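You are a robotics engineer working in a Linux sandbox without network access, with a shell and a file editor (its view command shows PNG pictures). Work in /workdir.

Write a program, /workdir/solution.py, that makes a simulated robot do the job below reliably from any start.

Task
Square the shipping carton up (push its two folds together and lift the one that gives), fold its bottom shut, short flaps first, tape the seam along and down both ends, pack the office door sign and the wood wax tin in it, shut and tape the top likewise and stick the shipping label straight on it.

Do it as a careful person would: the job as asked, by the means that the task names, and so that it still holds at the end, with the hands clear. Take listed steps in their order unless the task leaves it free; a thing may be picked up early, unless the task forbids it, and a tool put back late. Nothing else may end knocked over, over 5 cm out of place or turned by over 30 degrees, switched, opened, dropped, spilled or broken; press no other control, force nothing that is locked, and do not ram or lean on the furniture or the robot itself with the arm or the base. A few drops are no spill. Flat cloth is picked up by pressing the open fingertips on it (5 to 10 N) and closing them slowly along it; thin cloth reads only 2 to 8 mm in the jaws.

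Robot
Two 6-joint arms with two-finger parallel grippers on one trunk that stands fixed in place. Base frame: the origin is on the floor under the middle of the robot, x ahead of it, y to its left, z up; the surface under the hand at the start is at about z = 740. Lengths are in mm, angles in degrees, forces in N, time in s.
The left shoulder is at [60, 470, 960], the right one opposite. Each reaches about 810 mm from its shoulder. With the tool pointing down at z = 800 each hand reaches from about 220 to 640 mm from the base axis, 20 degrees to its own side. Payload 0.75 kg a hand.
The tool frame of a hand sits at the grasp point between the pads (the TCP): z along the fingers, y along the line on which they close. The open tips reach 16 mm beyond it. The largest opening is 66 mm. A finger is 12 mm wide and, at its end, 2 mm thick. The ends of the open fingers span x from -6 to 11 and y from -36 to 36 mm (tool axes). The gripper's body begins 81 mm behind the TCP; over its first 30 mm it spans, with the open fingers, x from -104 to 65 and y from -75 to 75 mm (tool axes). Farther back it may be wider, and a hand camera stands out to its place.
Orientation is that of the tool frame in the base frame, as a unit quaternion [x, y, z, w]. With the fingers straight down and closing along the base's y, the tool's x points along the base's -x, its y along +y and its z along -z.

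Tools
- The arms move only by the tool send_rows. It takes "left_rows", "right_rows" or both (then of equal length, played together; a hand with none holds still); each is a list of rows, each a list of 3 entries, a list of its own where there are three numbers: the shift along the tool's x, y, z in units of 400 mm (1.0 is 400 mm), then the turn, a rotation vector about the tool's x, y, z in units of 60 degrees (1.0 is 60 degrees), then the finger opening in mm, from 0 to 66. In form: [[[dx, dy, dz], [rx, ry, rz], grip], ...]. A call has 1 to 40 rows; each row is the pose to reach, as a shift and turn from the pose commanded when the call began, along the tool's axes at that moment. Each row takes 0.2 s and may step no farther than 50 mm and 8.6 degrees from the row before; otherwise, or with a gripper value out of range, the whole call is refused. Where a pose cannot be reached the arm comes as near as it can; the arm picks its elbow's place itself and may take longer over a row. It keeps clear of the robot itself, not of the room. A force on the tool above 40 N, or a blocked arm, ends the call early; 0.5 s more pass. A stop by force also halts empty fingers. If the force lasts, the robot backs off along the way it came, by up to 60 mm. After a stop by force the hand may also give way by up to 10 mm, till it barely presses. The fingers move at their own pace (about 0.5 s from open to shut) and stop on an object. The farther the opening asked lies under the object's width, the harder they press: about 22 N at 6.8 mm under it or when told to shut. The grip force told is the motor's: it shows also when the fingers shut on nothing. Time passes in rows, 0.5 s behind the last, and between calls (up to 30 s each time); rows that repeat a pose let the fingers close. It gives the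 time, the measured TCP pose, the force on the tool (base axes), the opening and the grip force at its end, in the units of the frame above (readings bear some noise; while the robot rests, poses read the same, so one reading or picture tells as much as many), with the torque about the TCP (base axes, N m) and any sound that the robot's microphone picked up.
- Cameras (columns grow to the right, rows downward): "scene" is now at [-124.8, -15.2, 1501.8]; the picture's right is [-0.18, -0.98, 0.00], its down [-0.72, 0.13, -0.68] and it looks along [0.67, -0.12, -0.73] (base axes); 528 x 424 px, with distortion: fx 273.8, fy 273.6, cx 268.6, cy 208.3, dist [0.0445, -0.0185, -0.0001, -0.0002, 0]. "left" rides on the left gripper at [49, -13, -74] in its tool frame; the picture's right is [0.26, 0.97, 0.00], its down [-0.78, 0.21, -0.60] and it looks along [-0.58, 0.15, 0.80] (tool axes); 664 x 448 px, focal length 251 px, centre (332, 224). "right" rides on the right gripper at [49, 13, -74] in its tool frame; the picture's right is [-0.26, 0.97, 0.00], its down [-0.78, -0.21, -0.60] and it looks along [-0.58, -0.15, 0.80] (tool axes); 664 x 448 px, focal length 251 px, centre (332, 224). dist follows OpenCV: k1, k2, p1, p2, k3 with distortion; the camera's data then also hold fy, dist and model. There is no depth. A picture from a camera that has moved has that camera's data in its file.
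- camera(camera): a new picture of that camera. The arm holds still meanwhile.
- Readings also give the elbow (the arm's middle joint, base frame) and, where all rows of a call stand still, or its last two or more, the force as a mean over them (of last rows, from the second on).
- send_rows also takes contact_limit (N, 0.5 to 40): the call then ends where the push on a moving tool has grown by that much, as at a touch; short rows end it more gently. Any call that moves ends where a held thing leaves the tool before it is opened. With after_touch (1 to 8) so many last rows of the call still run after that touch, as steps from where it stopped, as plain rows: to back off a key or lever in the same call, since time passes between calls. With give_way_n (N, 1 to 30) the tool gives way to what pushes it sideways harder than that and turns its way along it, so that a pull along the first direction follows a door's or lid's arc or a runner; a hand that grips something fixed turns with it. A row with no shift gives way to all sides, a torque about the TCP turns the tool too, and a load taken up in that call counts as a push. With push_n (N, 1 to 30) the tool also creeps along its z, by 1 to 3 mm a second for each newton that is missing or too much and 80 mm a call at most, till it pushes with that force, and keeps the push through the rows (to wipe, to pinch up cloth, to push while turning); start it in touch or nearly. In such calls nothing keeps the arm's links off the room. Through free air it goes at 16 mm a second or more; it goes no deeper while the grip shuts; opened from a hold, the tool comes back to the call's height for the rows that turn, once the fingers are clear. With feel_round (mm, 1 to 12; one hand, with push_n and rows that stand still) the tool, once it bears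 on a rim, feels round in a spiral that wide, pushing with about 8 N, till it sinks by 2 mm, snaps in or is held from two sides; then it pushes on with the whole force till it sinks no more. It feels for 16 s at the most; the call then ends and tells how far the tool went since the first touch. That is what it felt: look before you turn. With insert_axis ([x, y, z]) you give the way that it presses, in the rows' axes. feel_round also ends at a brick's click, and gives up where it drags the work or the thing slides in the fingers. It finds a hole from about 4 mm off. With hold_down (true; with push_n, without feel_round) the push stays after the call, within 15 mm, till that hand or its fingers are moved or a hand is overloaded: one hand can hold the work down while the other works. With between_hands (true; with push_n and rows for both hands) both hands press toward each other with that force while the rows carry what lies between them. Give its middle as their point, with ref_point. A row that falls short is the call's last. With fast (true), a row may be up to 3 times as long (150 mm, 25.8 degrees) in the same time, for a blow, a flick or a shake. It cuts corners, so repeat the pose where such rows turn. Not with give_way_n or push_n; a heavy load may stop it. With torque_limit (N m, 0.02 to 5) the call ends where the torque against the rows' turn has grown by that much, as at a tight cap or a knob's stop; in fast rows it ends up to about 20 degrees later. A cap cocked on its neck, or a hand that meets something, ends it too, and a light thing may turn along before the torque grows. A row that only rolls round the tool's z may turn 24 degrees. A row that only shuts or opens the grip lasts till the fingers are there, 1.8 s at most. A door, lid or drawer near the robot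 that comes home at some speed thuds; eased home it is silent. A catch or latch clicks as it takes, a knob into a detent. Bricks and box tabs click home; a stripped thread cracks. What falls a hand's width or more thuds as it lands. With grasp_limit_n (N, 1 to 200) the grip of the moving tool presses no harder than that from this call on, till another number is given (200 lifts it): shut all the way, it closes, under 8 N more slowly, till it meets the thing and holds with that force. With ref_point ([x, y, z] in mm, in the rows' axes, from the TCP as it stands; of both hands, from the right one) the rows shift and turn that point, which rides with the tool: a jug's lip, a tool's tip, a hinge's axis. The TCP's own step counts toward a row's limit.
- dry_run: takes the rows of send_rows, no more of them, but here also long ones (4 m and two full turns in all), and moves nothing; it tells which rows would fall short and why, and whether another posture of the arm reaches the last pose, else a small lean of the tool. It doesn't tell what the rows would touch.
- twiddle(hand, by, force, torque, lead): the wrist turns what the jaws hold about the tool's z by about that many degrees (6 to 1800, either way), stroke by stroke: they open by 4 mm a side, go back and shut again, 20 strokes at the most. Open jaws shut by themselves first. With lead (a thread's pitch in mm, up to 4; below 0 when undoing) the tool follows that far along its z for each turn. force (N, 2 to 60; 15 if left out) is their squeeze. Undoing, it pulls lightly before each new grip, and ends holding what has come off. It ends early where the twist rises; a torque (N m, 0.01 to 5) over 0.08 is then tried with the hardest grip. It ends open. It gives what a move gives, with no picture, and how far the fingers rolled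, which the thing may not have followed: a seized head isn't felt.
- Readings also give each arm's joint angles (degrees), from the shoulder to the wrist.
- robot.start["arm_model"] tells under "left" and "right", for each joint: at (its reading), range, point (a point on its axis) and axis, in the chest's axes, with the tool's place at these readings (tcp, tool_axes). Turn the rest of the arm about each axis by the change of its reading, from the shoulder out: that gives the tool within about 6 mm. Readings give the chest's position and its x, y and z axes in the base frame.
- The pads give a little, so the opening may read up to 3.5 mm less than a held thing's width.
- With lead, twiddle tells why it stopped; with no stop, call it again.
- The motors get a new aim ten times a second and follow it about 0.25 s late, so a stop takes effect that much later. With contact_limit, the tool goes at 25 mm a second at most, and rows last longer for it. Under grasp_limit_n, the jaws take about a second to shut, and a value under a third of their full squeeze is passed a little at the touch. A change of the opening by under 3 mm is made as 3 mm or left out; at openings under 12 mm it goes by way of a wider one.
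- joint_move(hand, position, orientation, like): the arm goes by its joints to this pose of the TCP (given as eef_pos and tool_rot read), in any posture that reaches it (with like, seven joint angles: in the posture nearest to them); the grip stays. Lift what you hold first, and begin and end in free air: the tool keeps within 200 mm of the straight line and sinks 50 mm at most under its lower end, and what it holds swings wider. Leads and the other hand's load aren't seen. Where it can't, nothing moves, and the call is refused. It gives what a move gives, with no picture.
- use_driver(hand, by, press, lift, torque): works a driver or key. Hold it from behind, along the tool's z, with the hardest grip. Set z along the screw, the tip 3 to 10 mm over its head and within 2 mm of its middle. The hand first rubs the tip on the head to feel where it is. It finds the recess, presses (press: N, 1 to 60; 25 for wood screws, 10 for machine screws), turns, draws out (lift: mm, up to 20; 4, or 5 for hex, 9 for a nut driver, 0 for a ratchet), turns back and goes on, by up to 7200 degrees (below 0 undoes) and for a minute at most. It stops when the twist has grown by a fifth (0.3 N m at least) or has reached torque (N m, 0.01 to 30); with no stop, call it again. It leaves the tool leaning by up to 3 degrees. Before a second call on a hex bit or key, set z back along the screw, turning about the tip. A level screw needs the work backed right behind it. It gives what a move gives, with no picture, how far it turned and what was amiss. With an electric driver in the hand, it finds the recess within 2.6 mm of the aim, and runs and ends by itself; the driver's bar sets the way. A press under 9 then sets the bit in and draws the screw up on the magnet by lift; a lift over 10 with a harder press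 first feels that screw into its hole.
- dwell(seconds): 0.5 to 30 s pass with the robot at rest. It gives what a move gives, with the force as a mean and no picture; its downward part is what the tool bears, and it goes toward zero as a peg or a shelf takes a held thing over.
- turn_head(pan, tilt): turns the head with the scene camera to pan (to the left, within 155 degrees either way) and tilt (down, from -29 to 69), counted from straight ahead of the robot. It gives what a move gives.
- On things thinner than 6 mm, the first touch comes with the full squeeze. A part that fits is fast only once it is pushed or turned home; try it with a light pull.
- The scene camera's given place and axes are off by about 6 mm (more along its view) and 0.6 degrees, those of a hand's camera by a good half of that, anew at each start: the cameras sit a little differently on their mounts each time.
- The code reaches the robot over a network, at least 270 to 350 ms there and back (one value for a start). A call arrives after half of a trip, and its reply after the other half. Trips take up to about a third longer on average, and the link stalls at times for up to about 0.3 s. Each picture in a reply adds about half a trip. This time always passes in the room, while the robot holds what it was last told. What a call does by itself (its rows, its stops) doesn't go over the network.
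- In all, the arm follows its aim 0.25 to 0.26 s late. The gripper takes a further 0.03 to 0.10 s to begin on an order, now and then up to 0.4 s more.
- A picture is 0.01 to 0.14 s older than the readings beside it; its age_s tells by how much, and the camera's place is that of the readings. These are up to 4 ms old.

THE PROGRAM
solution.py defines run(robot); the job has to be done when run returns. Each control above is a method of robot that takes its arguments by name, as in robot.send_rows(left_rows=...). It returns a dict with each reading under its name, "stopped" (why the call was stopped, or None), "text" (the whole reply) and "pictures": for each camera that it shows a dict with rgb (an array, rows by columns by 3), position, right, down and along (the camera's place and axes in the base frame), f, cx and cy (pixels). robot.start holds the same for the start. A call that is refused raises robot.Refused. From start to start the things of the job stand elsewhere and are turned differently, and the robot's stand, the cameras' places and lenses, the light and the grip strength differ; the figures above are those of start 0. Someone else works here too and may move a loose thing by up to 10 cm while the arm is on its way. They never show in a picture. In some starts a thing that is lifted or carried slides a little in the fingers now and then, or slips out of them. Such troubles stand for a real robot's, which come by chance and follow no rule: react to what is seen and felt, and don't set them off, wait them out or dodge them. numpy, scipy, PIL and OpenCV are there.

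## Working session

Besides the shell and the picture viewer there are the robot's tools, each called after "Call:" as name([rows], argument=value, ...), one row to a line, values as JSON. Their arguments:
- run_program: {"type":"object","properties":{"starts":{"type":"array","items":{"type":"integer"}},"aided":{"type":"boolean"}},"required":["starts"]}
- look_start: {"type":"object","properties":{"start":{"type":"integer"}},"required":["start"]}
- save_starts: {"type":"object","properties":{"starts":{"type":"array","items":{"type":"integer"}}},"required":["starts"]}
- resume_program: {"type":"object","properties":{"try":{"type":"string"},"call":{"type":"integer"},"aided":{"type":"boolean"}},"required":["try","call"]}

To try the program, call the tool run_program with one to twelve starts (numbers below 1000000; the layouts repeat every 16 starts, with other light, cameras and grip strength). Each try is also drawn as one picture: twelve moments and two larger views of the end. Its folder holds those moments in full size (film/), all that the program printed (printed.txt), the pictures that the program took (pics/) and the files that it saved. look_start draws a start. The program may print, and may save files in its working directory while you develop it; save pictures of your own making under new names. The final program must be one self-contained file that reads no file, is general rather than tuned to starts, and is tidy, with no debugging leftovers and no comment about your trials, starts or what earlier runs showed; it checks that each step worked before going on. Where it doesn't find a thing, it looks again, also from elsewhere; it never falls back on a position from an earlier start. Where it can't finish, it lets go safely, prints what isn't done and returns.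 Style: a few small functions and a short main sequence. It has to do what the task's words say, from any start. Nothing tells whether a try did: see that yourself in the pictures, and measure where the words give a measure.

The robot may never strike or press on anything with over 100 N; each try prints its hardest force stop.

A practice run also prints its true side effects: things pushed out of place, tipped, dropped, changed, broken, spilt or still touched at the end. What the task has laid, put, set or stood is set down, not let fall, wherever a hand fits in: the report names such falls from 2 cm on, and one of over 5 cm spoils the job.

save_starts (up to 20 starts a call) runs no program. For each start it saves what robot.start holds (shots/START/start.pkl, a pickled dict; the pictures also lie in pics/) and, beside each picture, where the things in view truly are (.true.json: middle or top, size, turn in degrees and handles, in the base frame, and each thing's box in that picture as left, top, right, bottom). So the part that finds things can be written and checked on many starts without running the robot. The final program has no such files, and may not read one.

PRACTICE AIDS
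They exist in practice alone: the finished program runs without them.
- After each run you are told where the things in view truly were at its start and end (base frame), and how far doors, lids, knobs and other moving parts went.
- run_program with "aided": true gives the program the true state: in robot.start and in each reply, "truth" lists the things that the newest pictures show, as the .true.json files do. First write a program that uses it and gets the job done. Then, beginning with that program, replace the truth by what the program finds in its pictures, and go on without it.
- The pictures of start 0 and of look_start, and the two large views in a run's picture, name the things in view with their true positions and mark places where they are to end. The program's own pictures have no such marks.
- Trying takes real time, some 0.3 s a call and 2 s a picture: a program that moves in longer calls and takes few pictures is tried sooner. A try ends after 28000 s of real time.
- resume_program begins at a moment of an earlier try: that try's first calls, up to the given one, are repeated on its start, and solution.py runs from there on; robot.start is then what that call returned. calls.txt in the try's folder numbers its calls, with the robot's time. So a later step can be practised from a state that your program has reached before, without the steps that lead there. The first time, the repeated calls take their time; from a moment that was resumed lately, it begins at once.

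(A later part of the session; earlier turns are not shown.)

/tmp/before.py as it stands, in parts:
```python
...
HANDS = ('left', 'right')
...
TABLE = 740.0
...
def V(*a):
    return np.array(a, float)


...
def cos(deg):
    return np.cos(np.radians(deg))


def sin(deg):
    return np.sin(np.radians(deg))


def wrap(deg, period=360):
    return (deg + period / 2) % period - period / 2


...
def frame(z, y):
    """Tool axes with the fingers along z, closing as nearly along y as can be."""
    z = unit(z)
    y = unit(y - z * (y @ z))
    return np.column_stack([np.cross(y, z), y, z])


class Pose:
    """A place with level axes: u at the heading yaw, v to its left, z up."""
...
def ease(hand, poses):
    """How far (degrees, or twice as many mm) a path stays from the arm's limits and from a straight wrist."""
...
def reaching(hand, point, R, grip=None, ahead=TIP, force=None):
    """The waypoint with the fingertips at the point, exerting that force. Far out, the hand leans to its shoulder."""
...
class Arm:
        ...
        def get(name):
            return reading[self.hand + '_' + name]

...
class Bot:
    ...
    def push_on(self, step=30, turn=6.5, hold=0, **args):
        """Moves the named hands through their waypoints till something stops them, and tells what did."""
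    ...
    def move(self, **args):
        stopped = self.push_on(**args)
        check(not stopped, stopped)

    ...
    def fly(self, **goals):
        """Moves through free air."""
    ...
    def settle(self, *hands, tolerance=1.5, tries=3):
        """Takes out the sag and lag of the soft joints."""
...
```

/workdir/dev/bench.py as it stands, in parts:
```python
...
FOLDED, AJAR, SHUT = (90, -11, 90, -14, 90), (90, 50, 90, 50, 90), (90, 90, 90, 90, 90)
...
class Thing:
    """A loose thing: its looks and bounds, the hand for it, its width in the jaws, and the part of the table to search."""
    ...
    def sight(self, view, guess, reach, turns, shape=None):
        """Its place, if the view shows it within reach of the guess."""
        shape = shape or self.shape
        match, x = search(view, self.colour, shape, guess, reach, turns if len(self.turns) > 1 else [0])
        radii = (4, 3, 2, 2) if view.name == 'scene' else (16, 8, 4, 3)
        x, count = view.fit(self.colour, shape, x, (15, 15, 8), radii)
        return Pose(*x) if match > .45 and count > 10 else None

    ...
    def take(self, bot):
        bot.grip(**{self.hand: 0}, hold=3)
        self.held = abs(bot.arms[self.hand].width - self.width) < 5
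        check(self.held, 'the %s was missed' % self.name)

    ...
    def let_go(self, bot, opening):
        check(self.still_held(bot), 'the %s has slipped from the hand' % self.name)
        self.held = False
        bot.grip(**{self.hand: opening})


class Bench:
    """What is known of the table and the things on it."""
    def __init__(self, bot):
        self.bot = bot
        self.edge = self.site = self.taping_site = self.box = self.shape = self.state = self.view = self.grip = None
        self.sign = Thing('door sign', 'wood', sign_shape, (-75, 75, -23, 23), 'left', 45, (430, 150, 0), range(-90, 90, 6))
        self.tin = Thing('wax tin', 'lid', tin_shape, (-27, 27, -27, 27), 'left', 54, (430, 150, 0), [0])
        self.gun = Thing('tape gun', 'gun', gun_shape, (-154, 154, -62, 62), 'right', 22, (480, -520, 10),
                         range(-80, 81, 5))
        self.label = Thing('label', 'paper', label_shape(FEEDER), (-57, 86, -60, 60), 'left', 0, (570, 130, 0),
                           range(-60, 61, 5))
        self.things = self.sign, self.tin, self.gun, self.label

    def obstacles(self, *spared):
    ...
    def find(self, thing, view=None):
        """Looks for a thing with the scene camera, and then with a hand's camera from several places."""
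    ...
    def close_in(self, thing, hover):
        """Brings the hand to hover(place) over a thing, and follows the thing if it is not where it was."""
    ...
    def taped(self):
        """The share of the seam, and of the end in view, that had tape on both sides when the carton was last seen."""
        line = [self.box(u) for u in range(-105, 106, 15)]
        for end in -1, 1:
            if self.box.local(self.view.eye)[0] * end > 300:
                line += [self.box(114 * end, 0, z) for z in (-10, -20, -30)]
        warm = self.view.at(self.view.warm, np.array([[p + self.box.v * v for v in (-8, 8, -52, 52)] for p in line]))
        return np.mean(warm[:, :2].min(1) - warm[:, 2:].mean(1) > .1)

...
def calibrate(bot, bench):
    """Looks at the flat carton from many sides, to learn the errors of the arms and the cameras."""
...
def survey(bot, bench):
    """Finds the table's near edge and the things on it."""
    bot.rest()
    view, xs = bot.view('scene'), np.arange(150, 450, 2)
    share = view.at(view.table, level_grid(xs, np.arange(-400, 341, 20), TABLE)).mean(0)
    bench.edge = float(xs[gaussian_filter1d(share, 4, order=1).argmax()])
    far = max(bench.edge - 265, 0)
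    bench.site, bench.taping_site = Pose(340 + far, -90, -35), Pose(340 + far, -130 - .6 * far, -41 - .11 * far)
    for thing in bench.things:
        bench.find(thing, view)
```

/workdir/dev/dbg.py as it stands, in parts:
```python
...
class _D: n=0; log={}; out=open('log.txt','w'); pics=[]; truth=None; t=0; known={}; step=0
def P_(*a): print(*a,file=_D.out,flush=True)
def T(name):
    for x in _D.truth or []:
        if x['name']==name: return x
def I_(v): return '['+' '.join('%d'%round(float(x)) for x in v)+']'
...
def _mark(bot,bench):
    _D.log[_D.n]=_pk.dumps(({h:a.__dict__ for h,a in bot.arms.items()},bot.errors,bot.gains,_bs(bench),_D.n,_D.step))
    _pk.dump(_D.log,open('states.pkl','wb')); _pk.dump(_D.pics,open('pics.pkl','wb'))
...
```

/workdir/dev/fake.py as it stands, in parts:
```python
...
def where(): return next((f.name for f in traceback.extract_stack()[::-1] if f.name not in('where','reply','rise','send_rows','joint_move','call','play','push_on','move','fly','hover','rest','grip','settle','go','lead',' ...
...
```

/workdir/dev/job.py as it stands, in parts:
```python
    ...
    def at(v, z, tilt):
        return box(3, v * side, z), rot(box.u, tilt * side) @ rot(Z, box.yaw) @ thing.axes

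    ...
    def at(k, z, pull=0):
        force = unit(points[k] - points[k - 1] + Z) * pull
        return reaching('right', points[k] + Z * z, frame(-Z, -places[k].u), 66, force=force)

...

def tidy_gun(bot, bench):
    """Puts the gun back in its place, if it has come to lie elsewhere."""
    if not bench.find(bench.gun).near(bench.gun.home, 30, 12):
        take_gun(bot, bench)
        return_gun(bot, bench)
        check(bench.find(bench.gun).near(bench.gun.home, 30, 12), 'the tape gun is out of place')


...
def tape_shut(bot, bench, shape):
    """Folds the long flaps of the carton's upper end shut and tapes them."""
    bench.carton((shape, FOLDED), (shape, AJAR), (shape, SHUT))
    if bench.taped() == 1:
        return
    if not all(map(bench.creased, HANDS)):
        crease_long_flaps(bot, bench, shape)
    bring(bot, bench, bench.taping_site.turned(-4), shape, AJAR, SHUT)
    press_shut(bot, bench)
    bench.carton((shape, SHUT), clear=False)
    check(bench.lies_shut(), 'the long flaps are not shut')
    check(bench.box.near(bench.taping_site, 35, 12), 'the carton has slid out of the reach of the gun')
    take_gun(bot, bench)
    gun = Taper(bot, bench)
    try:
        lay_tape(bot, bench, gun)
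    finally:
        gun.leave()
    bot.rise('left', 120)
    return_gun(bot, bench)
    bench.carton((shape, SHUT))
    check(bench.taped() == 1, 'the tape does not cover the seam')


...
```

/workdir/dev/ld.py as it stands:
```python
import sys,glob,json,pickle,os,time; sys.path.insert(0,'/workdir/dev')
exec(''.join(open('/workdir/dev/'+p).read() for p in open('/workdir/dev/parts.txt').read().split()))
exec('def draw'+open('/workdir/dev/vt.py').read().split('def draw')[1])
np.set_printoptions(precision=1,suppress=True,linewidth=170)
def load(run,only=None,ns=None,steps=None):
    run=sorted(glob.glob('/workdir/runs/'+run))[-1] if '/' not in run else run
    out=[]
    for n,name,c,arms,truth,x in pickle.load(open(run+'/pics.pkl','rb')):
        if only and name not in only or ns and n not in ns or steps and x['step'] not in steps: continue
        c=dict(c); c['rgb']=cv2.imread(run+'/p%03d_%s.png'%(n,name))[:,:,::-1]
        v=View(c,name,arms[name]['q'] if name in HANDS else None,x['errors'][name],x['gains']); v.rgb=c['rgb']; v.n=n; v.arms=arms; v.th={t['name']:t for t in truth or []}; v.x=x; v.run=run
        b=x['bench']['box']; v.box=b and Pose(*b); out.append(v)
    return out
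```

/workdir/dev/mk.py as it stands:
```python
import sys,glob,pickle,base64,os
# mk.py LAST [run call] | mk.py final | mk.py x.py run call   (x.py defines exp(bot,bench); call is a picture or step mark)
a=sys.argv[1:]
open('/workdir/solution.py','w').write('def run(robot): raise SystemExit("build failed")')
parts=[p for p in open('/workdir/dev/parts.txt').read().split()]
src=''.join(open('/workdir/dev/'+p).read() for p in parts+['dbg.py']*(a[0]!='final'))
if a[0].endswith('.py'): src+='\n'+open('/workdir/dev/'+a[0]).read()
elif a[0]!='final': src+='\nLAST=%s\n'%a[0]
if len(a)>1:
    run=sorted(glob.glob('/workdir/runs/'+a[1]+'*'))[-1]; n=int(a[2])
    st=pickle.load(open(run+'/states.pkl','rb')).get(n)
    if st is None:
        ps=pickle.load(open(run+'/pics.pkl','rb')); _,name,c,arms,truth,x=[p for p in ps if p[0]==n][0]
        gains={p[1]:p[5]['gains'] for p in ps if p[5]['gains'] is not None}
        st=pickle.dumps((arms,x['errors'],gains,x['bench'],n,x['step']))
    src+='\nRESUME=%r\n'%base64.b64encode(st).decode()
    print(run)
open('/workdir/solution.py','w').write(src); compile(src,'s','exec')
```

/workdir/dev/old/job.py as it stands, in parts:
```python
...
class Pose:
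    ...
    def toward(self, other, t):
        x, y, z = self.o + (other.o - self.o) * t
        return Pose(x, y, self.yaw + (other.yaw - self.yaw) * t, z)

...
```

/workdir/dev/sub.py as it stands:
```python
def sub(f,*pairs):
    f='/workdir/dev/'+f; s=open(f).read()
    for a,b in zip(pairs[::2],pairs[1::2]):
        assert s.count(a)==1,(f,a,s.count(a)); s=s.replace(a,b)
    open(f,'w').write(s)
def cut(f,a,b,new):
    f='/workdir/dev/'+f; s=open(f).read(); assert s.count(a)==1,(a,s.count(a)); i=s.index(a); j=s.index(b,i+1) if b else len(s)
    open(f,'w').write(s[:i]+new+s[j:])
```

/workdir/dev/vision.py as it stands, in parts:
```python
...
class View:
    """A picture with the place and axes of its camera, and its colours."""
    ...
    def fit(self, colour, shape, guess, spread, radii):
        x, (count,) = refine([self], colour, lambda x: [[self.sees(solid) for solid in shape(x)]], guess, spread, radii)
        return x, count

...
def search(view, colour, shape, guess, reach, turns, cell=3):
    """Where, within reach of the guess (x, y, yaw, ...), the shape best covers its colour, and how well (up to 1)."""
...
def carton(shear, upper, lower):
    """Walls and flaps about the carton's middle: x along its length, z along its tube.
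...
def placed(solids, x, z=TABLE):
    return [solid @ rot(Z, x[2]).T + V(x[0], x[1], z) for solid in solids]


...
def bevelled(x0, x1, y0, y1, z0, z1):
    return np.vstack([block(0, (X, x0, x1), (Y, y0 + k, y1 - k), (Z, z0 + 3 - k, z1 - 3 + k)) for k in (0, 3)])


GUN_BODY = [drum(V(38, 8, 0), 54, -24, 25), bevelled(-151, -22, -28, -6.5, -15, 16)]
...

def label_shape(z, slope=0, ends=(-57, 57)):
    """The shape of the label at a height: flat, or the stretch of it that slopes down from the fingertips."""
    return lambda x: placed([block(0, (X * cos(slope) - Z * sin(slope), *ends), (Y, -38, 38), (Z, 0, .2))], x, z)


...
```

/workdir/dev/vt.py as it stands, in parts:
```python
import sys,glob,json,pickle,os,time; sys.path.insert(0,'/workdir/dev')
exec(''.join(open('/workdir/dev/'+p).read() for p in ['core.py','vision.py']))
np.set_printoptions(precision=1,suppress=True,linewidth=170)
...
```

```bash
cd /workdir/dev; cat > lf.py <<'E'
from ld import *
def fload(run,n,name,gains=None):
    f='/workdir/runs/%s/pics/%03d_%s'%(run,n,name); c=json.load(open(f+'.json')); c['rgb']=cv2.imread(f+'.png')[:,:,::-1]
    q=np.zeros(6)
    v=View(c,name,q,np.zeros(15 if name in HANDS else 6),gains); v.rgb=c['rgb']; return v
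class FB:
    def __init__(s,v): s.v=v
    def rest(s): pass
    def view(s,n): return s.v
E
cat > f1.py <<'E'
from lf import *
for n in 563,643,730,810:
    v=fload('091_start50',n,'scene'); b=Bench(FB(v)); b.box=Pose(330,-120,-40); b.carton((upright,SHUT))
    line=[b.box(u) for u in range(-105,106,15)]+[b.box(-114,0,z) for z in (-10,-20,-30,-40)]
    w=v.at(v.warm,np.array([[p+b.box.v*k for k in (-8,8,-52,52)] for p in line]))
    print(n,b.box.values,b.taped(),(100*(w[:,:2].min(1)-w[:,2:].mean(1))).round()); print((100*w[-4:]).round())
E
python3 f1.py; grep -h TAPED ../runs/090_*/log.txt ../runs/088*/log.txt | grep -v "TAPED 0.0" | cut -c1-110 | head -60
```

```text
563 [ 330.4 -113.4  -38.3] 0.8888888888888888 [29. 29. 29. 29. 29. 29. 29. 29. 29. 28. 28. 28. 27. 28. 30. 15. 10.  8.  8.]
[[41. 48. 27. 26.]
 [36. 40. 26. 26.]
 [33. 36. 25. 25.]
 [33. 35. 24. 25.]]
643 [ 326.8 -107.8  -37.1] 0.8888888888888888 [29. 30. 29. 28. 29. 29. 28. 29. 28. 28. 28. 28. 27. 27. 30. 15. 10.  8.  8.]
[[44. 49. 29. 28.]
 [37. 40. 27. 27.]
 [34. 36. 25. 26.]
 [33. 35. 26. 26.]]
730 [ 331.3 -119.4  -39.2] 0.9444444444444444 [30. 30. 29. 29. 29. 29. 29. 29. 28. 28. 28. 28. 27. 27. 32. 16. 10.  9.  9.]
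[[43. 49. 28. 27.]
 [36. 41. 27. 26.]
 [34. 37. 25. 25.]
 [34. 36. 25. 25.]]
810 [ 329.  -114.9  -37.9] 0.8888888888888888 [29. 29. 29. 29. 30. 29. 29. 29. 29. 28. 28. 27. 27. 28. 32. 16. 10.  8.  8.]
[[44. 49. 29. 26.]
 [35. 40. 26. 26.]
 [33. 36. 25. 25.]
 [33. 35. 25. 25.]]
   TAPED 1.0 [25 26 26 27 25 25 26 26 25 25 26 28 29 27 30 29 29 27 25 21 12] mid [0 0 -1 -2 -1 0]
   TAPED 1.0 [24 27 27 25 26 26 26 25 26 25 26 27 28 27 30 29 31 27 25 22 11] mid [0 0 -1 -2 -1 0]
   TAPED 0.1111111111111111 [0 1 0 0 1 11 8 10 8 0 -1 0 0 1 1 -1 -1 2 8 20 28] mid [99 99 11 99 99 99]
   TAPED 1.0 [24 28 28 29 29 28 29 30 30 29 30 30 30 31 30 26 28 28 27 26 28] mid [1 0 0 -1 -3 2]
   TAPED 1.0 [31 30 31 31 31 30 30 32 31 30 29 29 28 28 31 25 24 21 20 18 12] mid [-1 -1 -1 -1 -2 0]
   TAPED 1.0 [32 32 31 30 32 31 31 31 31 30 30 30 29 27 33 25 24 23 23 21 12] mid [-1 -1 -1 -1 -2 -1]
   TAPED 1.0 [30 30 29 30 30 30 29 29 28 28 26 27 26 25 28 24 18 16 15 14 12] mid [-1 -1 -1 -1 -1 0]
   TAPED 1.0 [29 28 27 28 27 28 28 28 28 27 28 28 28 28 32 30 29 26 26 24 13] mid [-1 -1 -1 -1 -1 1]
   TAPED 1.0 [28 27 27 27 27 28 28 28 28 28 28 28 27 28 32 32 28 27 26 22 11] mid [-1 -1 -1 -1 -1 1]
   TAPED 1.0 [27 28 28 28 28 28 27 28 27 27 26 26 27 27 30 31 28 26 25 25 25] mid [-1 0 0 0 -2 0]
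   TAPED 1.0 [26 28 28 28 28 27 29 27 26 27 26 26 27 26 31 20 21 20 21 16 10] mid [0 -1 -1 -2 -1 1]
   TAPED 1.0 [28 30 30 28 29 28 28 27 27 29 27 28 27 28 33 21 21 18 18 18 11] mid [0 -1 -2 -2 0 1]
   TAPED 1.0 [29 30 30 30 28 29 30 30 30 30 29 30 30 29 35 21 18 19 19 16 9] mid [-1 -1 -1 -1 -2 -1]
   TAPED 1.0 [29 30 29 29 29 30 29 29 30 30 29 29 30 29 33 22 18 19 18 16 9] mid [-1 -1 -1 -1 -2 -1]
   TAPED 0.16666666666666666 [-1 1 0 0 0 5 10 13 11 -2 -1 1 0 0 0 -1 1 4 14 28 33] mid [99 99 3 99 99 99]
   TAPED 1.0 [28 29 30 29 29 30 29 29 31 30 30 29 29 29 31 22 18 17 17 15 15] mid [-1 -1 -1 -1 -1 0]
   TAPED 1.0 [30 31 32 30 31 31 31 32 32 30 32 32 31 31 33 28 25 25 25 19 13] mid [1 -1 -1 -1 0 1]
   TAPED 1.0 [31 31 31 31 32 33 32 31 31 31 31 31 32 33 35 31 28 27 24 20 12] mid [1 -1 -1 -1 0 0]
   TAPED 0.16666666666666666 [0 0 1 0 -1 11 12 16 8 0 0 0 0 1 1 0 0 3 9 18 23] mid [99 99 5 99 99 99]
   TAPED 1.0 [29 30 31 31 28 29 29 29 31 31 30 31 29 30 33 28 26 26 27 24 24] mid [1 1 -1 0 -2 1]
   TAPED 1.0 [24 22 24 24 23 21 22 22 22 22 21 22 21 19 28 18 16 13 12 12 8] mid [-1 -1 -2 -2 -1 0]
   TAPED 1.0 [22 23 23 23 22 22 21 22 21 23 22 24 23 20 27 18 15 16 16 14 8] mid [-2 -2 -2 -2 -2 -2]
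   TAPED 1.0 [27 29 28 28 28 29 29 28 29 29 31 28 29 28 32 19 17 14 15 12 14] mid [-1 -1 -1 -1 -2 0]
   TAPED 1.0 [30 30 29 30 30 30 29 29 29 30 31 30 30 30 35 29 24 21 23 21 12] mid [-1 -1 -1 -1 -2 0]
   TAPED 1.0 [31 29 30 30 30 31 28 28 29 30 29 30 30 29 33 28 23 25 25 19 10] mid [-1 -1 -1 -1 -2 0]
   TAPED 0.1111111111111111 [1 0 0 1 -1 7 15 13 2 -3 0 1 1 0 -1 1 0 2 6 15 22] mid [99 99 12 99 99 99]
   TAPED 1.0 [30 28 29 29 28 28 28 28 30 28 27 28 26 27 33 25 18 17 16 12 11] mid [-1 -1 0 -1 -2 -1]
   TAPED 1.0 [30 31 30 30 30 30 30 29 30 29 29 29 29 28 34 20 19 18 17 17 11] mid [-1 -1 -1 -2 -1 -1]
   TAPED 1.0 [30 31 30 30 31 31 31 30 29 29 29 29 29 29 34 20 19 18 18 18 11] mid [-1 -1 -1 -2 -1 0]
   TAPED 1.0 [27 29 29 30 29 29 29 29 29 30 29 29 29 29 31 16 16 16 16 16 15] mid [-1 -1 -1 -1 -2 0]
   TAPED 1.0 [29 30 29 29 29 29 29 30 29 29 30 29 30 29 30 21 19 18 17 16 8] mid [-1 -1 -1 -1 -1 0]
   TAPED 1.0 [29 30 30 30 30 30 30 29 30 29 29 30 30 29 30 22 18 17 17 17 10] mid [0 -1 -1 -1 -1 -1]
   TAPED 0.16666666666666666 [0 1 1 1 0 6 11 13 14 2 0 0 0 -1 1 -2 0 4 12 22 27] mid [99 99 6 99 99 99]
   TAPED 1.0 [29 30 30 30 30 31 31 30 31 30 30 30 30 30 30 17 16 12 11 12 14] mid [0 0 -1 -1 -2 1]
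   TAPED 1.0 [32 31 31 31 31 30 30 30 31 31 30 30 28 28 33 28 26 26 25 22 14] mid [-1 -1 -1 -1 -2 0]
   TAPED 1.0 [32 31 31 30 30 31 31 31 31 30 30 30 29 28 34 27 25 25 25 23 14] mid [-1 -1 -1 -1 -2 0]
   TAPED 0.1111111111111111 [0 -1 0 1 0 4 8 12 18 0 1 0 0 0 -1 -2 -1 2 11 25 29] mid [99 99 4 99 99 99]
   TAPED 1.0 [27 28 27 28 28 27 27 27 25 26 25 24 24 24 29 22 16 15 13 10 9] mid [-1 -1 0 -1 -1 -1]
   TAPED 1.0 [28 32 31 31 32 32 32 31 32 32 31 32 31 31 33 19 18 16 17 15 10] mid [-2 -1 -3 -3 -2 -1]
```

```bash
cd /workdir/dev; cat > f2.py <<'E'
from lf import *
ims=[]
for run,ns,t in (('091_start51',(365,368,370,372,374,376),(490,-667,43)),('091_start53',(294,317,319,321,323,325),(468,-684,25))):
    g=None
    for n in ns:
        name='scene' if n in(365,294) else 'right'
        v=fload(run,n,name,g if name=='right' else None)
        if name=='right' and g is None: g=v.gains
        P=Pose(*t); grid=np.array([[P(u,w,52) for u in range(-200,200,1)] for w in range(120,-120,-1)])
        im=np.dstack([v.at(v.rgb[...,k],grid) for k in range(3)]).astype(np.uint8); m=v.at(v.colours['gun'][1],grid)
        im=np.ascontiguousarray(im); cv2.line(im,(200,0),(200,240),(255,255,255)); cv2.line(im,(0,120),(400,120),(255,255,255))
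        ims.append(im)
W=np.vstack([np.hstack(ims[k:k+3]) for k in range(0,12,3)]); cv2.imwrite('/tmp/m.png',W[:,:,::-1])
E
python3 f2.py
```

```text
(no output)
```

View /tmp/m.png

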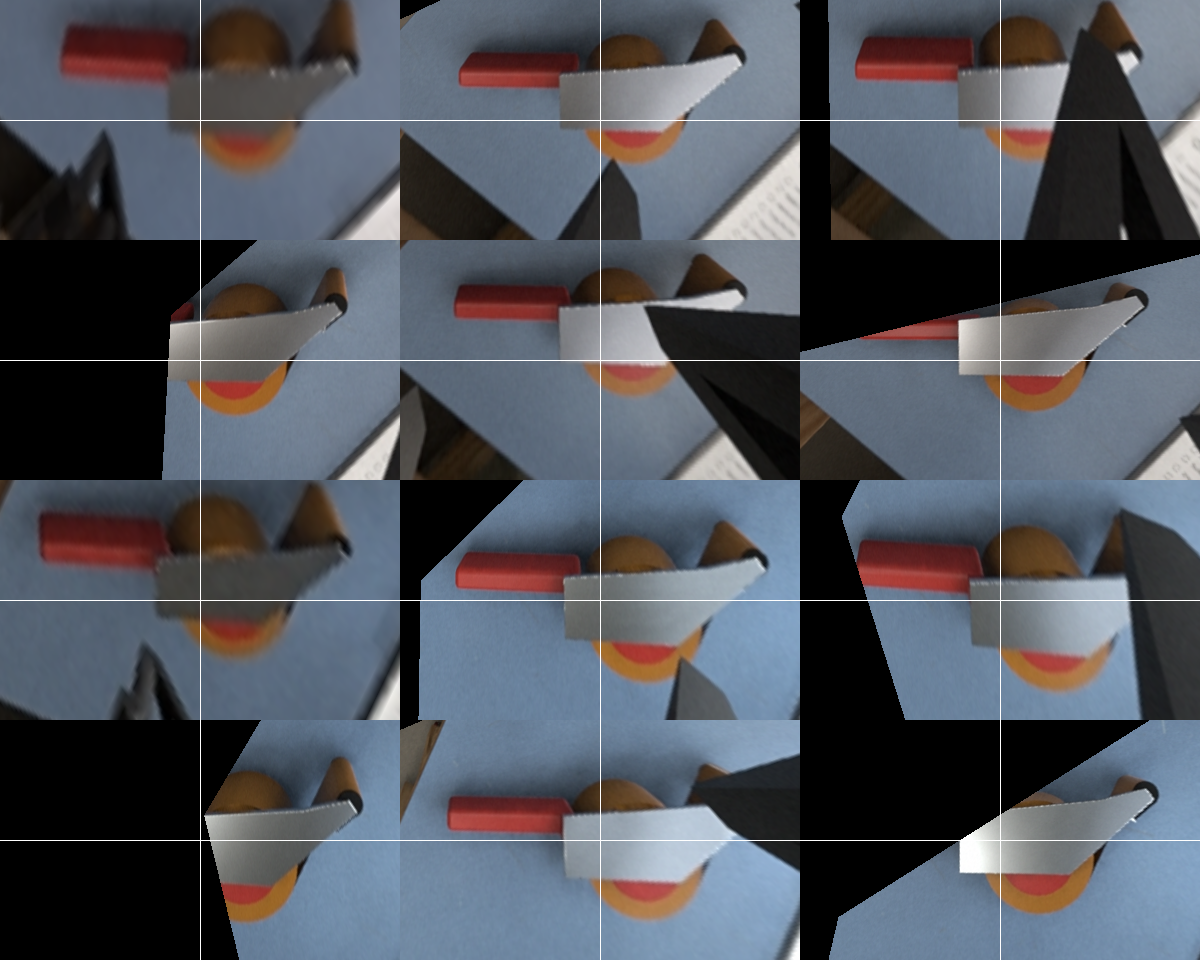

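```bash
cd /workdir/dev; cat > f3.py <<'E'
from lf import *
def sa(x): return placed([s*V(1,-1,-1) for s in GUN_BODY],x,TABLE+27)
roll=GUN_BODY[0]
def sb(x): return placed([s*V(1,-1,-1) for s in (GUN_BODY[1],roll[roll[:,1]>18],roll[(roll[:,1]<-10)&(roll[:,2]>0)])],x,TABLE+27)
def sc(x): return placed([s*V(1,-1,-1) for s in (GUN_BODY[1],roll[(roll[:,1]>18)&(roll[:,2]<0)])],x,TABLE+27)
def sd(x): return placed([s*V(1,-1,-1) for s in (GUN_BODY[1],roll[(roll[:,1]>18)])],x,TABLE+27)
for run,ns,t in (('091_start51',(365,368,370,372,374,376,305,308),(490,-667,43)),('091_start53',(294,317,319,321,323,325,274,277),(468,-684,25))):
    for n in ns:
        name='scene' if n in(365,294,305,274) else 'right'
        v=fload(run,n,name); s='%d %s '%(n,name)
        for sh in gun_shape,sa,sb,sd:
            m,x=search(v,'gun',sh,V(480,-520,10),290,range(-80,81,5))
            x2,c=v.fit('gun',sh,x,(15,15,8),(4,3,2,2) if name=='scene' else (16,8,4,3))
            s+=' | %.2f %s %d'%(m,(x2-t).round(),c)
        print(s)
E
python3 f3.py
```

```text
365 scene  | 0.25 [ 18. 431.  21.] 4 | 0.35 [-3. 14. -4.] 42 | 0.39 [-3. 14. -4.] 45 | 0.39 [-3. 14. -4.] 43
368 right  | 0.15 [-51.  23.  -0.] 34 | 0.23 [-12.  11.   0.] 52 | 0.53 [-6. 14. -1.] 51 | 0.50 [-6. 14. -0.] 50
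370 right  | 0.17 [-35.  42.  -1.] 45 | 0.24 [-16.  11.   0.] 48 | 0.33 [-9. 13. -1.] 50 | 0.35 [-9. 13. -1.] 48
372 right  | 0.10 [-52. 393.  47.] 0 | 0.11 [   6. -130. -105.] 1 | 0.28 [-7.  3. -1.] 58 | 0.26 [  94.   53. -111.] 6
374 right  | 0.10 [-36.  45.  -1.] 39 | 0.18 [-12.  18.  -1.] 47 | 0.44 [-7.  9. -6.] 26 | 0.42 [-12.  17.  -1.] 45
376 right  | 0.16 [-123.  -39.   18.] 15 | 0.14 [-126.  -48.   36.] 7 | 0.45 [-11.   4.   0.] 64 | 0.52 [-11.   4.   0.] 64
305 scene  | 0.77 [ -4. 119. -27.] 49 | 0.67 [ -3. 120. -10.] 37 | 0.52 [ -2. 121.  -9.] 32 | 0.58 [ -3. 122.  -9.] 26
308 right  | 0.73 [  8. 116. -26.] 101 | 0.63 [  7. 121.  -8.] 103 | 0.30 [-38. 151.  14.] 6 | 0.34 [31. 99. 42.] 35
294 scene  | 0.25 [ -7.   4. -21.] 35 | 0.40 [-7.  4. -4.] 56 | 0.42 [-8.  4. -4.] 54 | 0.41 [-8.  4. -4.] 46
317 right  | 0.17 [-24.  18.  -2.] 39 | 0.10 [-17. -18.  -2.] 35 | 0.36 [  8. -10.  -3.] 68 | 0.48 [  8. -11.  -3.] 56
319 right  | 0.21 [-40.   9.  -4.] 27 | 0.19 [-10. -19.  -3.] 34 | 0.33 [-47.  -1.  20.] 13 | 0.34 [-44.  -1.  22.] 11
321 right  | 0.14 [316. 397. -57.] 10 | 0.12 [312. 373.   1.] 10 | 0.25 [ 126.    4. -103.] 5 | 0.27 [ 126.   -3. -108.] 7
323 right  | 0.11 [-53.   6.  -1.] 29 | 0.11 [299. 388. -10.] 5 | 0.35 [  3. -11.  -2.] 54 | 0.47 [  2. -10.  -1.] 53
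325 right  | 0.15 [308. 367.  16.] 8 | 0.13 [ 17. -30.  33.] 50 | 0.39 [ 10. -21.  17.] 51 | 0.46 [  8. -17.   9.] 52
274 scene  | 0.81 [ -0.  80. -24.] 63 | 0.73 [ 2. 82. -7.] 45 | 0.55 [ 3. 82. -6.] 36 | 0.58 [ 3. 83. -6.] 27
277 right  | 0.64 [  4.  68. -23.] 83 | 0.57 [ 3. 70. -1.] 24 | 0.30 [-55.  63.  33.] 22 | 0.34 [-54.  63.  34.] 20
```

```bash
cd /workdir/dev; cp job.py old/job_091.py; cp bench.py old/bench_091.py; cp vision.py old/vision_091.py; python3 - <<'E'
from sub import sub
sub('vision.py','''def label_shape(''','''def handle_shape(x):
    return placed([bevelled(-65, 65, -10, 10, 13, 42)], x)


def label_shape(''')
sub('bench.py','''        self.things = self.sign, self.tin, self.gun, self.label
''','''        self.handle = Thing('tape gun', 'red', handle_shape, (-65, 240, -75, 75), 'right', 22, (400, -560, 10),
                            range(-80, 81, 5))
        self.things = self.sign, self.tin, self.gun, self.label, self.handle
''','''    for thing in bench.things:
        bench.find(thing, view)''','''    for thing in bench.sign, bench.tin, bench.gun, bench.label:
        bench.find(thing, view)''',
'''        return np.mean(warm[:, :2].min(1) - warm[:, 2:].mean(1) > .1)''',
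'''        return np.mean(warm[:, :2].min(1) - warm[:, 2:].mean(1) > np.where(np.arange(len(line)) < 15, .1, .04))''')
sub('job.py','''def tidy_gun(bot, bench):
    """Puts the gun back in its place, if it has come to lie elsewhere."""
''','''def handle_pose(place, u, z, pitch, flip):
    axes = frame(place.u * sin(pitch) - Z * cos(pitch), place.v * flip)
    return reaching('right', place(u, 0, z), axes, ahead=0)[:2]


def turning_path(place, home):
    """The way of a hand that lets the gun hang from its handle's end, turns it round and lays it down, nose first."""
    def path(goal, flip, spin):
        start, end = Pose(*place(100)[:2], place.yaw), Pose(*goal(60)[:2], place.yaw + wrap(goal.yaw - place.yaw) + spin)
        up = (-40, 120), (-40, 60), (-40, 27), (-25, 100), (10, 170), (55, 230), (100, 290)
        down = (215, 305), (190, 277), (130, 254), (65, 214), (12, 162), (-25, 99), (-40, 50), (-40, 27), (-40, 130)
        return [handle_pose(place, u, z, 15, flip) for u, z in up] \\
            + [handle_pose(start.toward(end, t / 12), 0, 340, 0, flip) for t in range(13)] \\
            + [handle_pose(goal, u, z, np.interp(z, (50, 250), (20, 40)), -flip) for u, z in down]

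    ways = [path(Pose(*home(-86, -17)[:2], home.yaw + turn), flip, spin)
            for turn in (0, 20, -20) for flip in (1, -1) for spin in (180, -180)]
    return max(ways, key=lambda way: min(ease('right', way), 6))


def turn_gun_up(bot, bench):
    """Turns the gun back if a fall has left it on its other side, where its plate hides the roll."""
    gun, handle = bench.gun, bench.handle
    bot.rest()
    if not gun.home or gun.sight(bot.view('scene'), gun.region, 290, gun.turns):
        return
    bench.find(handle)
    place = bench.close_in(handle, lambda place: (*handle_pose(place, -50, 170, 25, 1), 60))
    if gun.sight(bot.view('right'), V(*place(86, 17)[:2], place.yaw), 30, range(-10, 11, 5)):
        return
    way = turning_path(place, gun.home)
    bot.fly(right=way[0])
    bot.move(right=way[1], step=15)
    bot.settle('right', tolerance=2.5, tries=2)
    bot.move(right=way[2], step=10)
    handle.take(bot)
    bot.move(right=way[3:20], step=15, turn=5)
    bot.move(right=way[20:-1], step=10, turn=3)
    handle.let_go(bot, 60)
    bot.move(right=way[-1], step=15)


def tidy_gun(bot, bench):
    """Puts the gun back in its place, if it has come to lie elsewhere."""
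    turn_gun_up(bot, bench)
''','''    """Folds the long flaps of the carton's upper end shut and tapes them."""
''','''    """Folds the long flaps of the carton's upper end shut and tapes them."""
    turn_gun_up(bot, bench)
''')
E
cat > f4.py <<'E'
from lf import *
for run,ns,t in (('091_start51',(365,368,370,372,374,376),(490,-667,43)),('091_start53',(294,317,319,321,323,325),(468,-684,25))):
    t=V(*Pose(*t)(-86,17)[:2],t[2])
    for n in ns:
        name='scene' if n in(365,294,305,274) else 'right'
        v=fload(run,n,name); s='%d %s '%(n,name)
        for c in 'red','gun':
            m,x=search(v,c,handle_shape,V(400,-560,10),290,range(-80,81,5))
            x2,c=v.fit(c,handle_shape,x,(15,15,8),(4,3,2,2) if name=='scene' else (16,8,4,3))
            s+=' | %.2f %s %d'%(m,(x2-t).round(),c)
        print(s)
rng=np.random.default_rng(0); out=[]
for k in range(40):
    home=Pose(rng.uniform(440,530),rng.uniform(-570,-450),rng.uniform(-12,28)); g=Pose(home.o[0]+rng.uniform(-40,60),home.o[1]+rng.uniform(-170,60),home.yaw+rng.uniform(-30,40))
    p=Pose(*g(-86,17)[:2],g.yaw); w=turning_path(p,home); e=ease('right',w); out.append(e)
    if e<4: print(home.values,p.values,e,[round(ease('right',[a])) for a in w], ease('right',[handle_pose(p,-50,170,25,1)]))
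print(np.round(sorted(out)))
E
python3 f4.py
```

```text
365 scene  | 0.76 [-7. 20. -1.] 35 | 0.81 [-8. 20. -3.] 34
368 right  | 0.74 [-7. 16.  0.] 42 | 0.77 [-7. 16. -0.] 48
370 right  | 0.75 [-12.  16.   1.] 39 | 0.76 [-12.  16.   0.] 46
372 right  | 0.43 [154.  31.  -1.] 10 | 0.57 [146.  36.   9.] 8
374 right  | 0.76 [-13.  20.  -1.] 46 | 0.77 [-14.  20.  -1.] 45
376 right  | 0.54 [153.  61.  -1.] 11 | 0.57 [110.  23.  -1.] 16
294 scene  | 0.78 [-10.  10.  -3.] 35 | 0.76 [-10.  11.  -2.] 34
317 right  | 0.67 [ 5. -4. -0.] 31 | 0.70 [ 5. -5. -0.] 33
319 right  | 0.60 [ 8. -3. -3.] 29 | 0.58 [ 8. -3. -3.] 28
321 right  | 0.32 [194.  14.  18.] 5 | 0.44 [151.  89.   6.] 9
323 right  | 0.65 [ 1. -6. -0.] 35 | 0.67 [ 1. -6. -0.] 39
325 right  | 0.53 [145. -21.  -1.] 11 | 0.51 [129. -28.  -0.] 17
[ 497.3 -537.6  -10.4] [ 373.3 -539.3   23.5] 2.987833620132001 [29, 16, 9, 24, 39, 51, 53, 27, 27, 26, 26, 26, 26, 26, 26, 26, 26, 26, 26, 10, 16, 20, 25, 22, 18, 12, 6, 3, 16] 29.846755347194744
[ 467.  -519.3  -10.9] [ 352.3 -524.7    4.4] -0.7239587311236138 [23, 7, -1, 18, 35, 48, 55, 27, 27, 27, 28, 28, 28, 28, 28, 28, 28, 28, 22, 7, 13, 17, 23, 20, 17, 9, 3, 1, 15] 20.37337132860341
[ 447.6 -470.1   19.5] [ 347.9 -412.    -6.4] 0.13497178267305365 [23, 8, 0, 18, 35, 48, 55, 28, 28, 28, 28, 28, 28, 28, 28, 28, 29, 29, 27, 15, 24, 29, 27, 25, 22, 15, 8, 5, 21] 20.303937235350958
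[ 458.  -456.9    2.6] [ 349.9 -521.1   37.5] 3.6642782738229087 [29, 19, 12, 27, 39, 51, 52, 29, 29, 29, 29, 29, 29, 29, 29, 29, 29, 29, 29, 12, 20, 25, 25, 23, 20, 13, 6, 4, 19] 29.856411154884483
[ 512.2 -459.2   -1.4] [ 445.2 -561.1   33.8] 3.3916081081754523 [36, 25, 20, 32, 45, 56, 47, 17, 19, 20, 21, 22, 22, 23, 23, 24, 24, 24, 20, 10, 15, 20, 26, 22, 18, 12, 7, 3, 16] 41.370276510051966
[ 443.6 -482.2   12.6] [ 328.7 -446.3  -16.3] 0.533613298957393 [19, 8, 1, 19, 32, 47, 55, 29, 29, 29, 29, 29, 29, 29, 29, 29, 29, 29, 22, 10, 17, 22, 24, 22, 19, 11, 4, 3, 18] 17.469372623534753
[ 508.2 -508.5   25.2] [ 388.9 -467.7   -0.2] -1.2411809443014175 [22, 7, -1, 18, 35, 48, 54, 25, 25, 24, 24, 24, 24, 24, 24, 24, 24, 24, 24, 24, 33, 39, 35, 33, 30, 23, 17, 14, 28] 22.464607809914686
[ 440.9 -526.2   -8.9] [ 378.5 -631.9   10.3] 3.169134239696186 [30, 18, 13, 26, 40, 52, 51, 23, 24, 25, 26, 26, 27, 27, 28, 28, 28, 29, 27, 11, 18, 23, 24, 23, 20, 12, 5, 3, 18] 35.794263372210274
[ 456.  -523.4   -9.5] [ 407.8 -639.   -11.8] 2.2031338417253696 [25, 13, 7, 22, 38, 51, 47, 11, 15, 20, 22, 23, 24, 25, 26, 27, 27, 28, 24, 10, 16, 21, 24, 22, 18, 11, 4, 2, 17] 24.111971932044376
[ 448.3 -500.5   -4.1] [ 409.  -593.7   35.1] 3.5452228992096764 [37, 26, 21, 33, 46, 56, 48, 24, 24, 25, 26, 26, 27, 27, 28, 28, 28, 29, 29, 12, 20, 25, 25, 23, 20, 13, 6, 4, 19] 45.33733189459423
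[-1. -1.  0.  1.  2.  3.  3.  3.  4.  4.  4.  4.  5.  5.  6.  6.  6.  6.  7.  7.  7.  7.  7.  7.  7.  7.  7.  8.  8.  8.  8.  8.  9. 10. 11. 13. 14. 14. 15. 18.]
```

```bash
cd /workdir/dev; python3 - <<'E'
from sub import sub
sub('bench.py','''        self.handle = Thing('tape gun', 'red', handle_shape, (-65, 240, -75, 75), 'right', 22, (400, -560, 10),
                            range(-80, 81, 5))
        self.things = self.sign, self.tin, self.gun, self.label, self.handle
''','''        self.handle = Thing('tape gun', 'red', handle_shape, None, 'right', 22, (400, -560, 10), range(-80, 81, 5))
        self.things = self.sign, self.tin, self.gun, self.label
''','''    for thing in bench.sign, bench.tin, bench.gun, bench.label:
        bench.find(thing, view)''','''    for thing in bench.things:
        bench.find(thing, view)''')
sub('job.py','handle_pose(place, u, z, 15, flip)','handle_pose(place, u, z, 0, flip)','(50, 250), (20, 40)','(50, 250), (0, 40)',
'handle_pose(place, -50, 170, 25, 1)','handle_pose(place, -90, 170, 0, 1)',
'''    bot.move(right=way[3:20], step=15, turn=5)
    bot.move(right=way[20:-1], step=10, turn=3)
''','''    bot.push_on(right=way[3:20], step=15, turn=5)
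    bot.push_on(right=way[20:-1], step=10, turn=3)
''')
E
sed -i 's/handle_pose(p,-50,170,25,1)/handle_pose(p,-90,170,0,1)/' f4.py; python3 f4.py | tail -5
cat > xflip.py <<'E'
def gs(tag):
    g=T('red tape gun'); P_('  GUN',tag,g and (I_(g['centre']),g['yaw'],g.get('tilt'),g.get('handles')))
def exp(bot,bench):
    calibrate(bot,bench); _D.step=1; survey(bot,bench); bench.gun.home=bench.gun.place
    handle=bench.handle; _mark(bot,bench)
    for k in range(2):
        P_('=== flip',k); bench.find(handle); gs('before')
        place = bench.close_in(handle, lambda place: (*handle_pose(place, -90, 170, 0, 1), 60))
        P_('normal?',bench.gun.sight(bot.view('right'), V(*place(86, 17)[:2], place.yaw), 30, range(-10, 11, 5)))
        goal=bench.gun.home if k else Pose(*(bench.gun.home.o[:2]+V(0,-110)),bench.gun.home.yaw+25)
        way = turning_path(place, goal); P_('ease',ease('right',way))
        bot.fly(right=way[0]); bot.move(right=way[1], step=15); bot.settle('right', tolerance=2.5, tries=2); bot.move(right=way[2], step=10)
        handle.take(bot)
        for a,b in (3,5),(5,7),(7,20),(20,21),(21,22),(22,23),(23,25),(25,28):
            bot.push_on(right=way[a:b], step=15 if a<20 else 10, turn=5 if a<20 else 3); bot.view('scene'); gs(b)
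        handle.let_go(bot,60); bot.move(right=way[-1],step=15); bot.rest(); bot.view('scene'); gs('after')
    tidy_gun(bot,bench); gs('end')
LAST=0
E
python3 mk.py xflip.py
```

```text
319 right  | 0.60 [ 8. -3. -3.] 29 | 0.58 [ 8. -3. -3.] 28
321 right  | 0.32 [194.  14.  18.] 5 | 0.44 [151.  89.   6.] 9
323 right  | 0.65 [ 1. -6. -0.] 35 | 0.67 [ 1. -6. -0.] 39
325 right  | 0.53 [145. -21.  -1.] 11 | 0.51 [129. -28.  -0.] 17
[ 6.  6.  7.  7.  7.  7.  7.  7.  7.  8.  8.  8.  8.  8. 10. 10. 12. 13. 14. 15. 15. 15. 15. 16. 17. 17. 18. 18. 19. 20. 20. 20. 20. 21. 21. 21. 22. 22. 23. 25.]
```

Call:
run_program(starts=[51,53,50], aided=true)

```text
start 51: the program ran to its end; ended at 253 s after 114 calls; force stops 0; side effects: none; picture: runs/092_start51/film.png
truly, at the start (base frame, mm): shipping carton middle [494.0, -210.0, 742.0], turned -81.0 degrees; office door sign middle [368.0, 7.0, 752.0], turned 87.0 degrees; shipping carton inside top [450.0, -217.0, 818.0], turned -81.0 degrees; wood wax tin middle [475.0, -27.0, 753.0], turned -56.0 degrees; shipping label middle [505.0, 170.0, 815.0], turned -102.0 degrees; shipping carton left bottom flap middle [404.0, -189.0, 748.0], turned to 0.0 degrees (shut 90.0, open 0.0); label feeder middle [530.0, 164.0, 777.0], turned -102.0 degrees; shipping carton front bottom flap middle [406.0, -224.0, 742.0], turned to 0.0 degrees (shut 90.0, open 0.0); shipping carton left wall middle [488.0, -175.0, 748.0], turned to 2.0 degrees (shut 90.0, open 0.0); shipping carton back bottom flap middle [430.0, -372.0, 751.0], turned to 0.0 degrees (shut 90.0, open 0.0); shipping carton left top flap middle [572.0, -161.0, 748.0], turned to 0.0 degrees (shut 90.0, open 0.0); shipping carton front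 top flap middle [581.0, -195.0, 742.0], turned to 0.0 degrees (shut 90.0, open 0.0); shipping carton back wall middle [518.0, -358.0, 751.0], turned to 178.0 degrees (shut 90.0, open 0.0)
truly, at the end (base frame, mm): shipping carton middle [494.0, -210.0, 742.0], turned -81.0 degrees; office door sign middle [368.0, 7.0, 752.0], turned 87.0 degrees; shipping carton inside top [450.0, -217.0, 818.0], turned -81.0 degrees; wood wax tin middle [475.0, -27.0, 753.0], turned -56.0 degrees; shipping label middle [505.0, 170.0, 815.0], turned -102.0 degrees; shipping carton back bottom flap middle [430.0, -372.0, 751.0], turned to 0.0 degrees (shut 90.0, open 0.0); shipping carton right bottom flap middle [440.0, -406.0, 744.0], turned to -0.0 degrees (shut 90.0, open 0.0); red tape gun middle [497.0, -565.0, 769.0], turned 14.0 degrees; shipping carton back wall middle [518.0, -358.0, 751.0], turned to 178.0 degrees (shut 90.0, open 0.0)
truly, parts that move: shipping carton left bottom flap turns from 90 (shut) to 0 (open) degrees: 0 at the start, 0 to 0 on the way, 0 at the end; shipping carton front bottom flap turns from 90 (shut) to 0 (open) degrees: 0 at the start, 0 to 0 on the way, 0 at the end; shipping carton left wall turns from 90 (shut) to 0 (open) degrees: 2 at the start, 2 to 2 on the way, 2 at the end; shipping carton back bottom flap turns from 90 (shut) to 0 (open) degrees: 0 at the start, 0 to 0 on the way, 0 at the end; shipping carton left top flap turns from 90 (shut) to 0 (open) degrees: 0 at the start, 0 to 0 on the way, 0 at the end; shipping carton front top flap turns from 90 (shut) to 0 (open) degrees: 0 at the start, 0 to 0 on the way, 0 at the end; shipping carton back wall turns from 90 (shut) to 0 (open) degrees: 178 at the start, 178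 to 178 on the way, 178 at the end; shipping carton back top flap turns from 90 (shut) to 0 (open) degrees: 0 at the start, 0 to 0 on the way, 0 at the end
step 1 251s

start 53: the program ran to its end; ended at 246 s after 112 calls; force stops 0; side effects: none; picture: runs/092_start53/film.png
truly, at the start (base frame, mm): office door sign middle [423.0, 37.0, 752.0], turned -43.0 degrees; shipping carton inside top [455.0, -180.0, 818.0], turned -79.0 degrees; wood wax tin middle [500.0, 220.0, 753.0], turned 106.0 degrees; shipping label middle [585.0, 96.0, 815.0], turned -97.0 degrees; shipping carton left bottom flap middle [409.0, -153.0, 748.0], turned to 0.0 degrees (shut 90.0, open 0.0); shipping carton front bottom flap middle [411.0, -189.0, 742.0], turned to 0.0 degrees (shut 90.0, open 0.0); shipping carton left wall middle [492.0, -137.0, 748.0], turned to 2.0 degrees (shut 90.0, open 0.0); shipping carton back bottom flap middle [440.0, -336.0, 751.0], turned to 0.0 degrees (shut 90.0, open 0.0); size tag middle [370.0, 890.0, 791.0], turned -84.0 degrees; shipping carton back wall middle [527.0, -319.0, 751.0], turned to 178.0 degrees (shut 90.0, open 0.0); folded green t-shirt middle [402.0, 885.0, 771.0], turned -89.0 degrees; shipping carton left top flap middle [575.0, -121.0, 748.0], turned to 0.0 degrees (shut 90.0, open 0.0); shipping carton front top flap middle [586.0, -155.0, 742.0], turned to 0.0 degrees (shut 90.0, open 0.0); folded green t-shirt middle [405.0, 890.0, 750.0], turned -91.0 degrees; shipping carton back top flap middle [614.0, -302.0, 751.0], turned to 0.0 degrees (shut 90.0, open 0.0)
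truly, at the end (base frame, mm): shipping carton middle [499.0, -172.0, 742.0], turned -79.0 degrees; office door sign middle [423.0, 37.0, 752.0], turned -43.0 degrees; shipping carton inside top [455.0, -180.0, 818.0], turned -79.0 degrees; wood wax tin middle [500.0, 220.0, 753.0], turned 106.0 degrees; shipping label middle [585.0, 96.0, 815.0], turned -97.0 degrees; shipping carton right bottom flap middle [451.0, -370.0, 744.0], turned to -0.0 degrees (shut 90.0, open 0.0); shipping carton back bottom flap middle [440.0, -336.0, 751.0], turned to 0.0 degrees (shut 90.0, open 0.0); red tape gun middle [481.0, -611.0, 769.0], turned 1.0 degrees
truly, parts that move: shipping carton left bottom flap turns from 90 (shut) to 0 (open) degrees: 0 at the start, 0 to 0 on the way, 0 at the end; shipping carton front bottom flap turns from 90 (shut) to 0 (open) degrees: 0 at the start, 0 to 0 on the way, 0 at the end; shipping carton left wall turns from 90 (shut) to 0 (open) degrees: 2 at the start, 2 to 2 on the way, 2 at the end; shipping carton back bottom flap turns from 90 (shut) to 0 (open) degrees: 0 at the start, 0 to 0 on the way, 0 at the end; shipping carton back wall turns from 90 (shut) to 0 (open) degrees: 178 at the start, 178 to 178 on the way, 178 at the end; shipping carton left top flap turns from 90 (shut) to 0 (open) degrees: 0 at the start, 0 to 0 on the way, 0 at the end; shipping carton front top flap turns from 90 (shut) to 0 (open) degrees: 0 at the start, 0 to 0 on the way, 0 at the end; shipping carton back top flap turns from 90 (shut) to 0 (open) degrees: 0 at the start, 0 to 0 on the way, 0 at the end
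step 1 244s

start 50: the program ran to its end; ended at 219 s after 104 calls; force stops 0; side effects: none; picture: runs/092_start50/film.png
truly, at the start (base frame, mm): shipping carton middle [355.0, -152.0, 742.0], turned -75.0 degrees; office door sign middle [345.0, 70.0, 752.0], turned -141.0 degrees; shipping carton inside top [312.0, -163.0, 818.0], turned -75.0 degrees; wood wax tin middle [294.0, 224.0, 753.0], turned -170.0 degrees; shipping label middle [480.0, 108.0, 815.0], turned -103.0 degrees; shipping carton left wall middle [346.0, -118.0, 748.0], turned to 2.0 degrees (shut 90.0, open 0.0); shipping carton back wall middle [394.0, -296.0, 751.0], turned to 178.0 degrees (shut 90.0, open 0.0); shipping carton front top flap middle [440.0, -129.0, 742.0], turned to 0.0 degrees (shut 90.0, open 0.0); shipping carton left top flap middle [428.0, -96.0, 748.0], turned to 0.0 degrees (shut 90.0, open 0.0); shipping carton left bottom flap middle [264.0, -140.0, 748.0], turned to 0.0 degrees (shut 90.0, open 0.0); shipping carton front bottom flap middle [269.0, -175.0, 742.0], turned to 0.0 degrees (shut 90.0, open 0.0); shipping carton back top flap middle [480.0, -273.0, 751.0], turned to 0.0 degrees (shut 90.0, open 0.0); shipping carton back bottom flap middle [308.0, -320.0, 751.0], turned to 0.0 degrees (shut 90.0, open 0.0); label feeder middle [506.0, 102.0, 777.0], turned -103.0 degrees; leaflet middle [715.0, -195.0, 873.0], turned -96.0 degrees
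truly, at the end (base frame, mm): office door sign middle [345.0, 70.0, 752.0], turned -141.0 degrees; shipping carton inside top [312.0, -163.0, 818.0], turned -75.0 degrees; wood wax tin middle [294.0, 224.0, 753.0], turned -170.0 degrees; shipping label middle [480.0, 108.0, 815.0], turned -103.0 degrees; shipping carton back bottom flap middle [308.0, -320.0, 751.0], turned to 0.0 degrees (shut 90.0, open 0.0); red tape gun middle [462.0, -573.0, 769.0], turned 7.0 degrees; shipping carton back wall middle [394.0, -296.0, 751.0], turned to 178.0 degrees (shut 90.0, open 0.0); shipping carton front bottom flap middle [269.0, -175.0, 742.0], turned to 0.0 degrees (shut 90.0, open 0.0)
truly, parts that move: shipping carton left wall turns from 90 (shut) to 0 (open) degrees: 2 at the start, 2 to 2 on the way, 2 at the end; shipping carton back wall turns from 90 (shut) to 0 (open) degrees: 178 at the start, 178 to 178 on the way, 178 at the end; shipping carton front top flap turns from 90 (shut) to 0 (open) degrees: 0 at the start, 0 to 0 on the way, 0 at the end; shipping carton left top flap turns from 90 (shut) to 0 (open) degrees: 0 at the start, 0 to 0 on the way, 0 at the end; shipping carton left bottom flap turns from 90 (shut) to 0 (open) degrees: 0 at the start, 0 to 0 on the way, 0 at the end; shipping carton front bottom flap turns from 90 (shut) to 0 (open) degrees: 0 at the start, 0 to 0 on the way, 0 at the end; shipping carton back top flap turns from 90 (shut) to 0 (open) degrees: 0 at the start, 0 to 0 on the way, 0 at the end; shipping carton back bottom flap turns from 90 (shut) to 0 (open) degrees: 0 at the start, 0 to 0 on the way, 0 at the end
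step 1 217s
```

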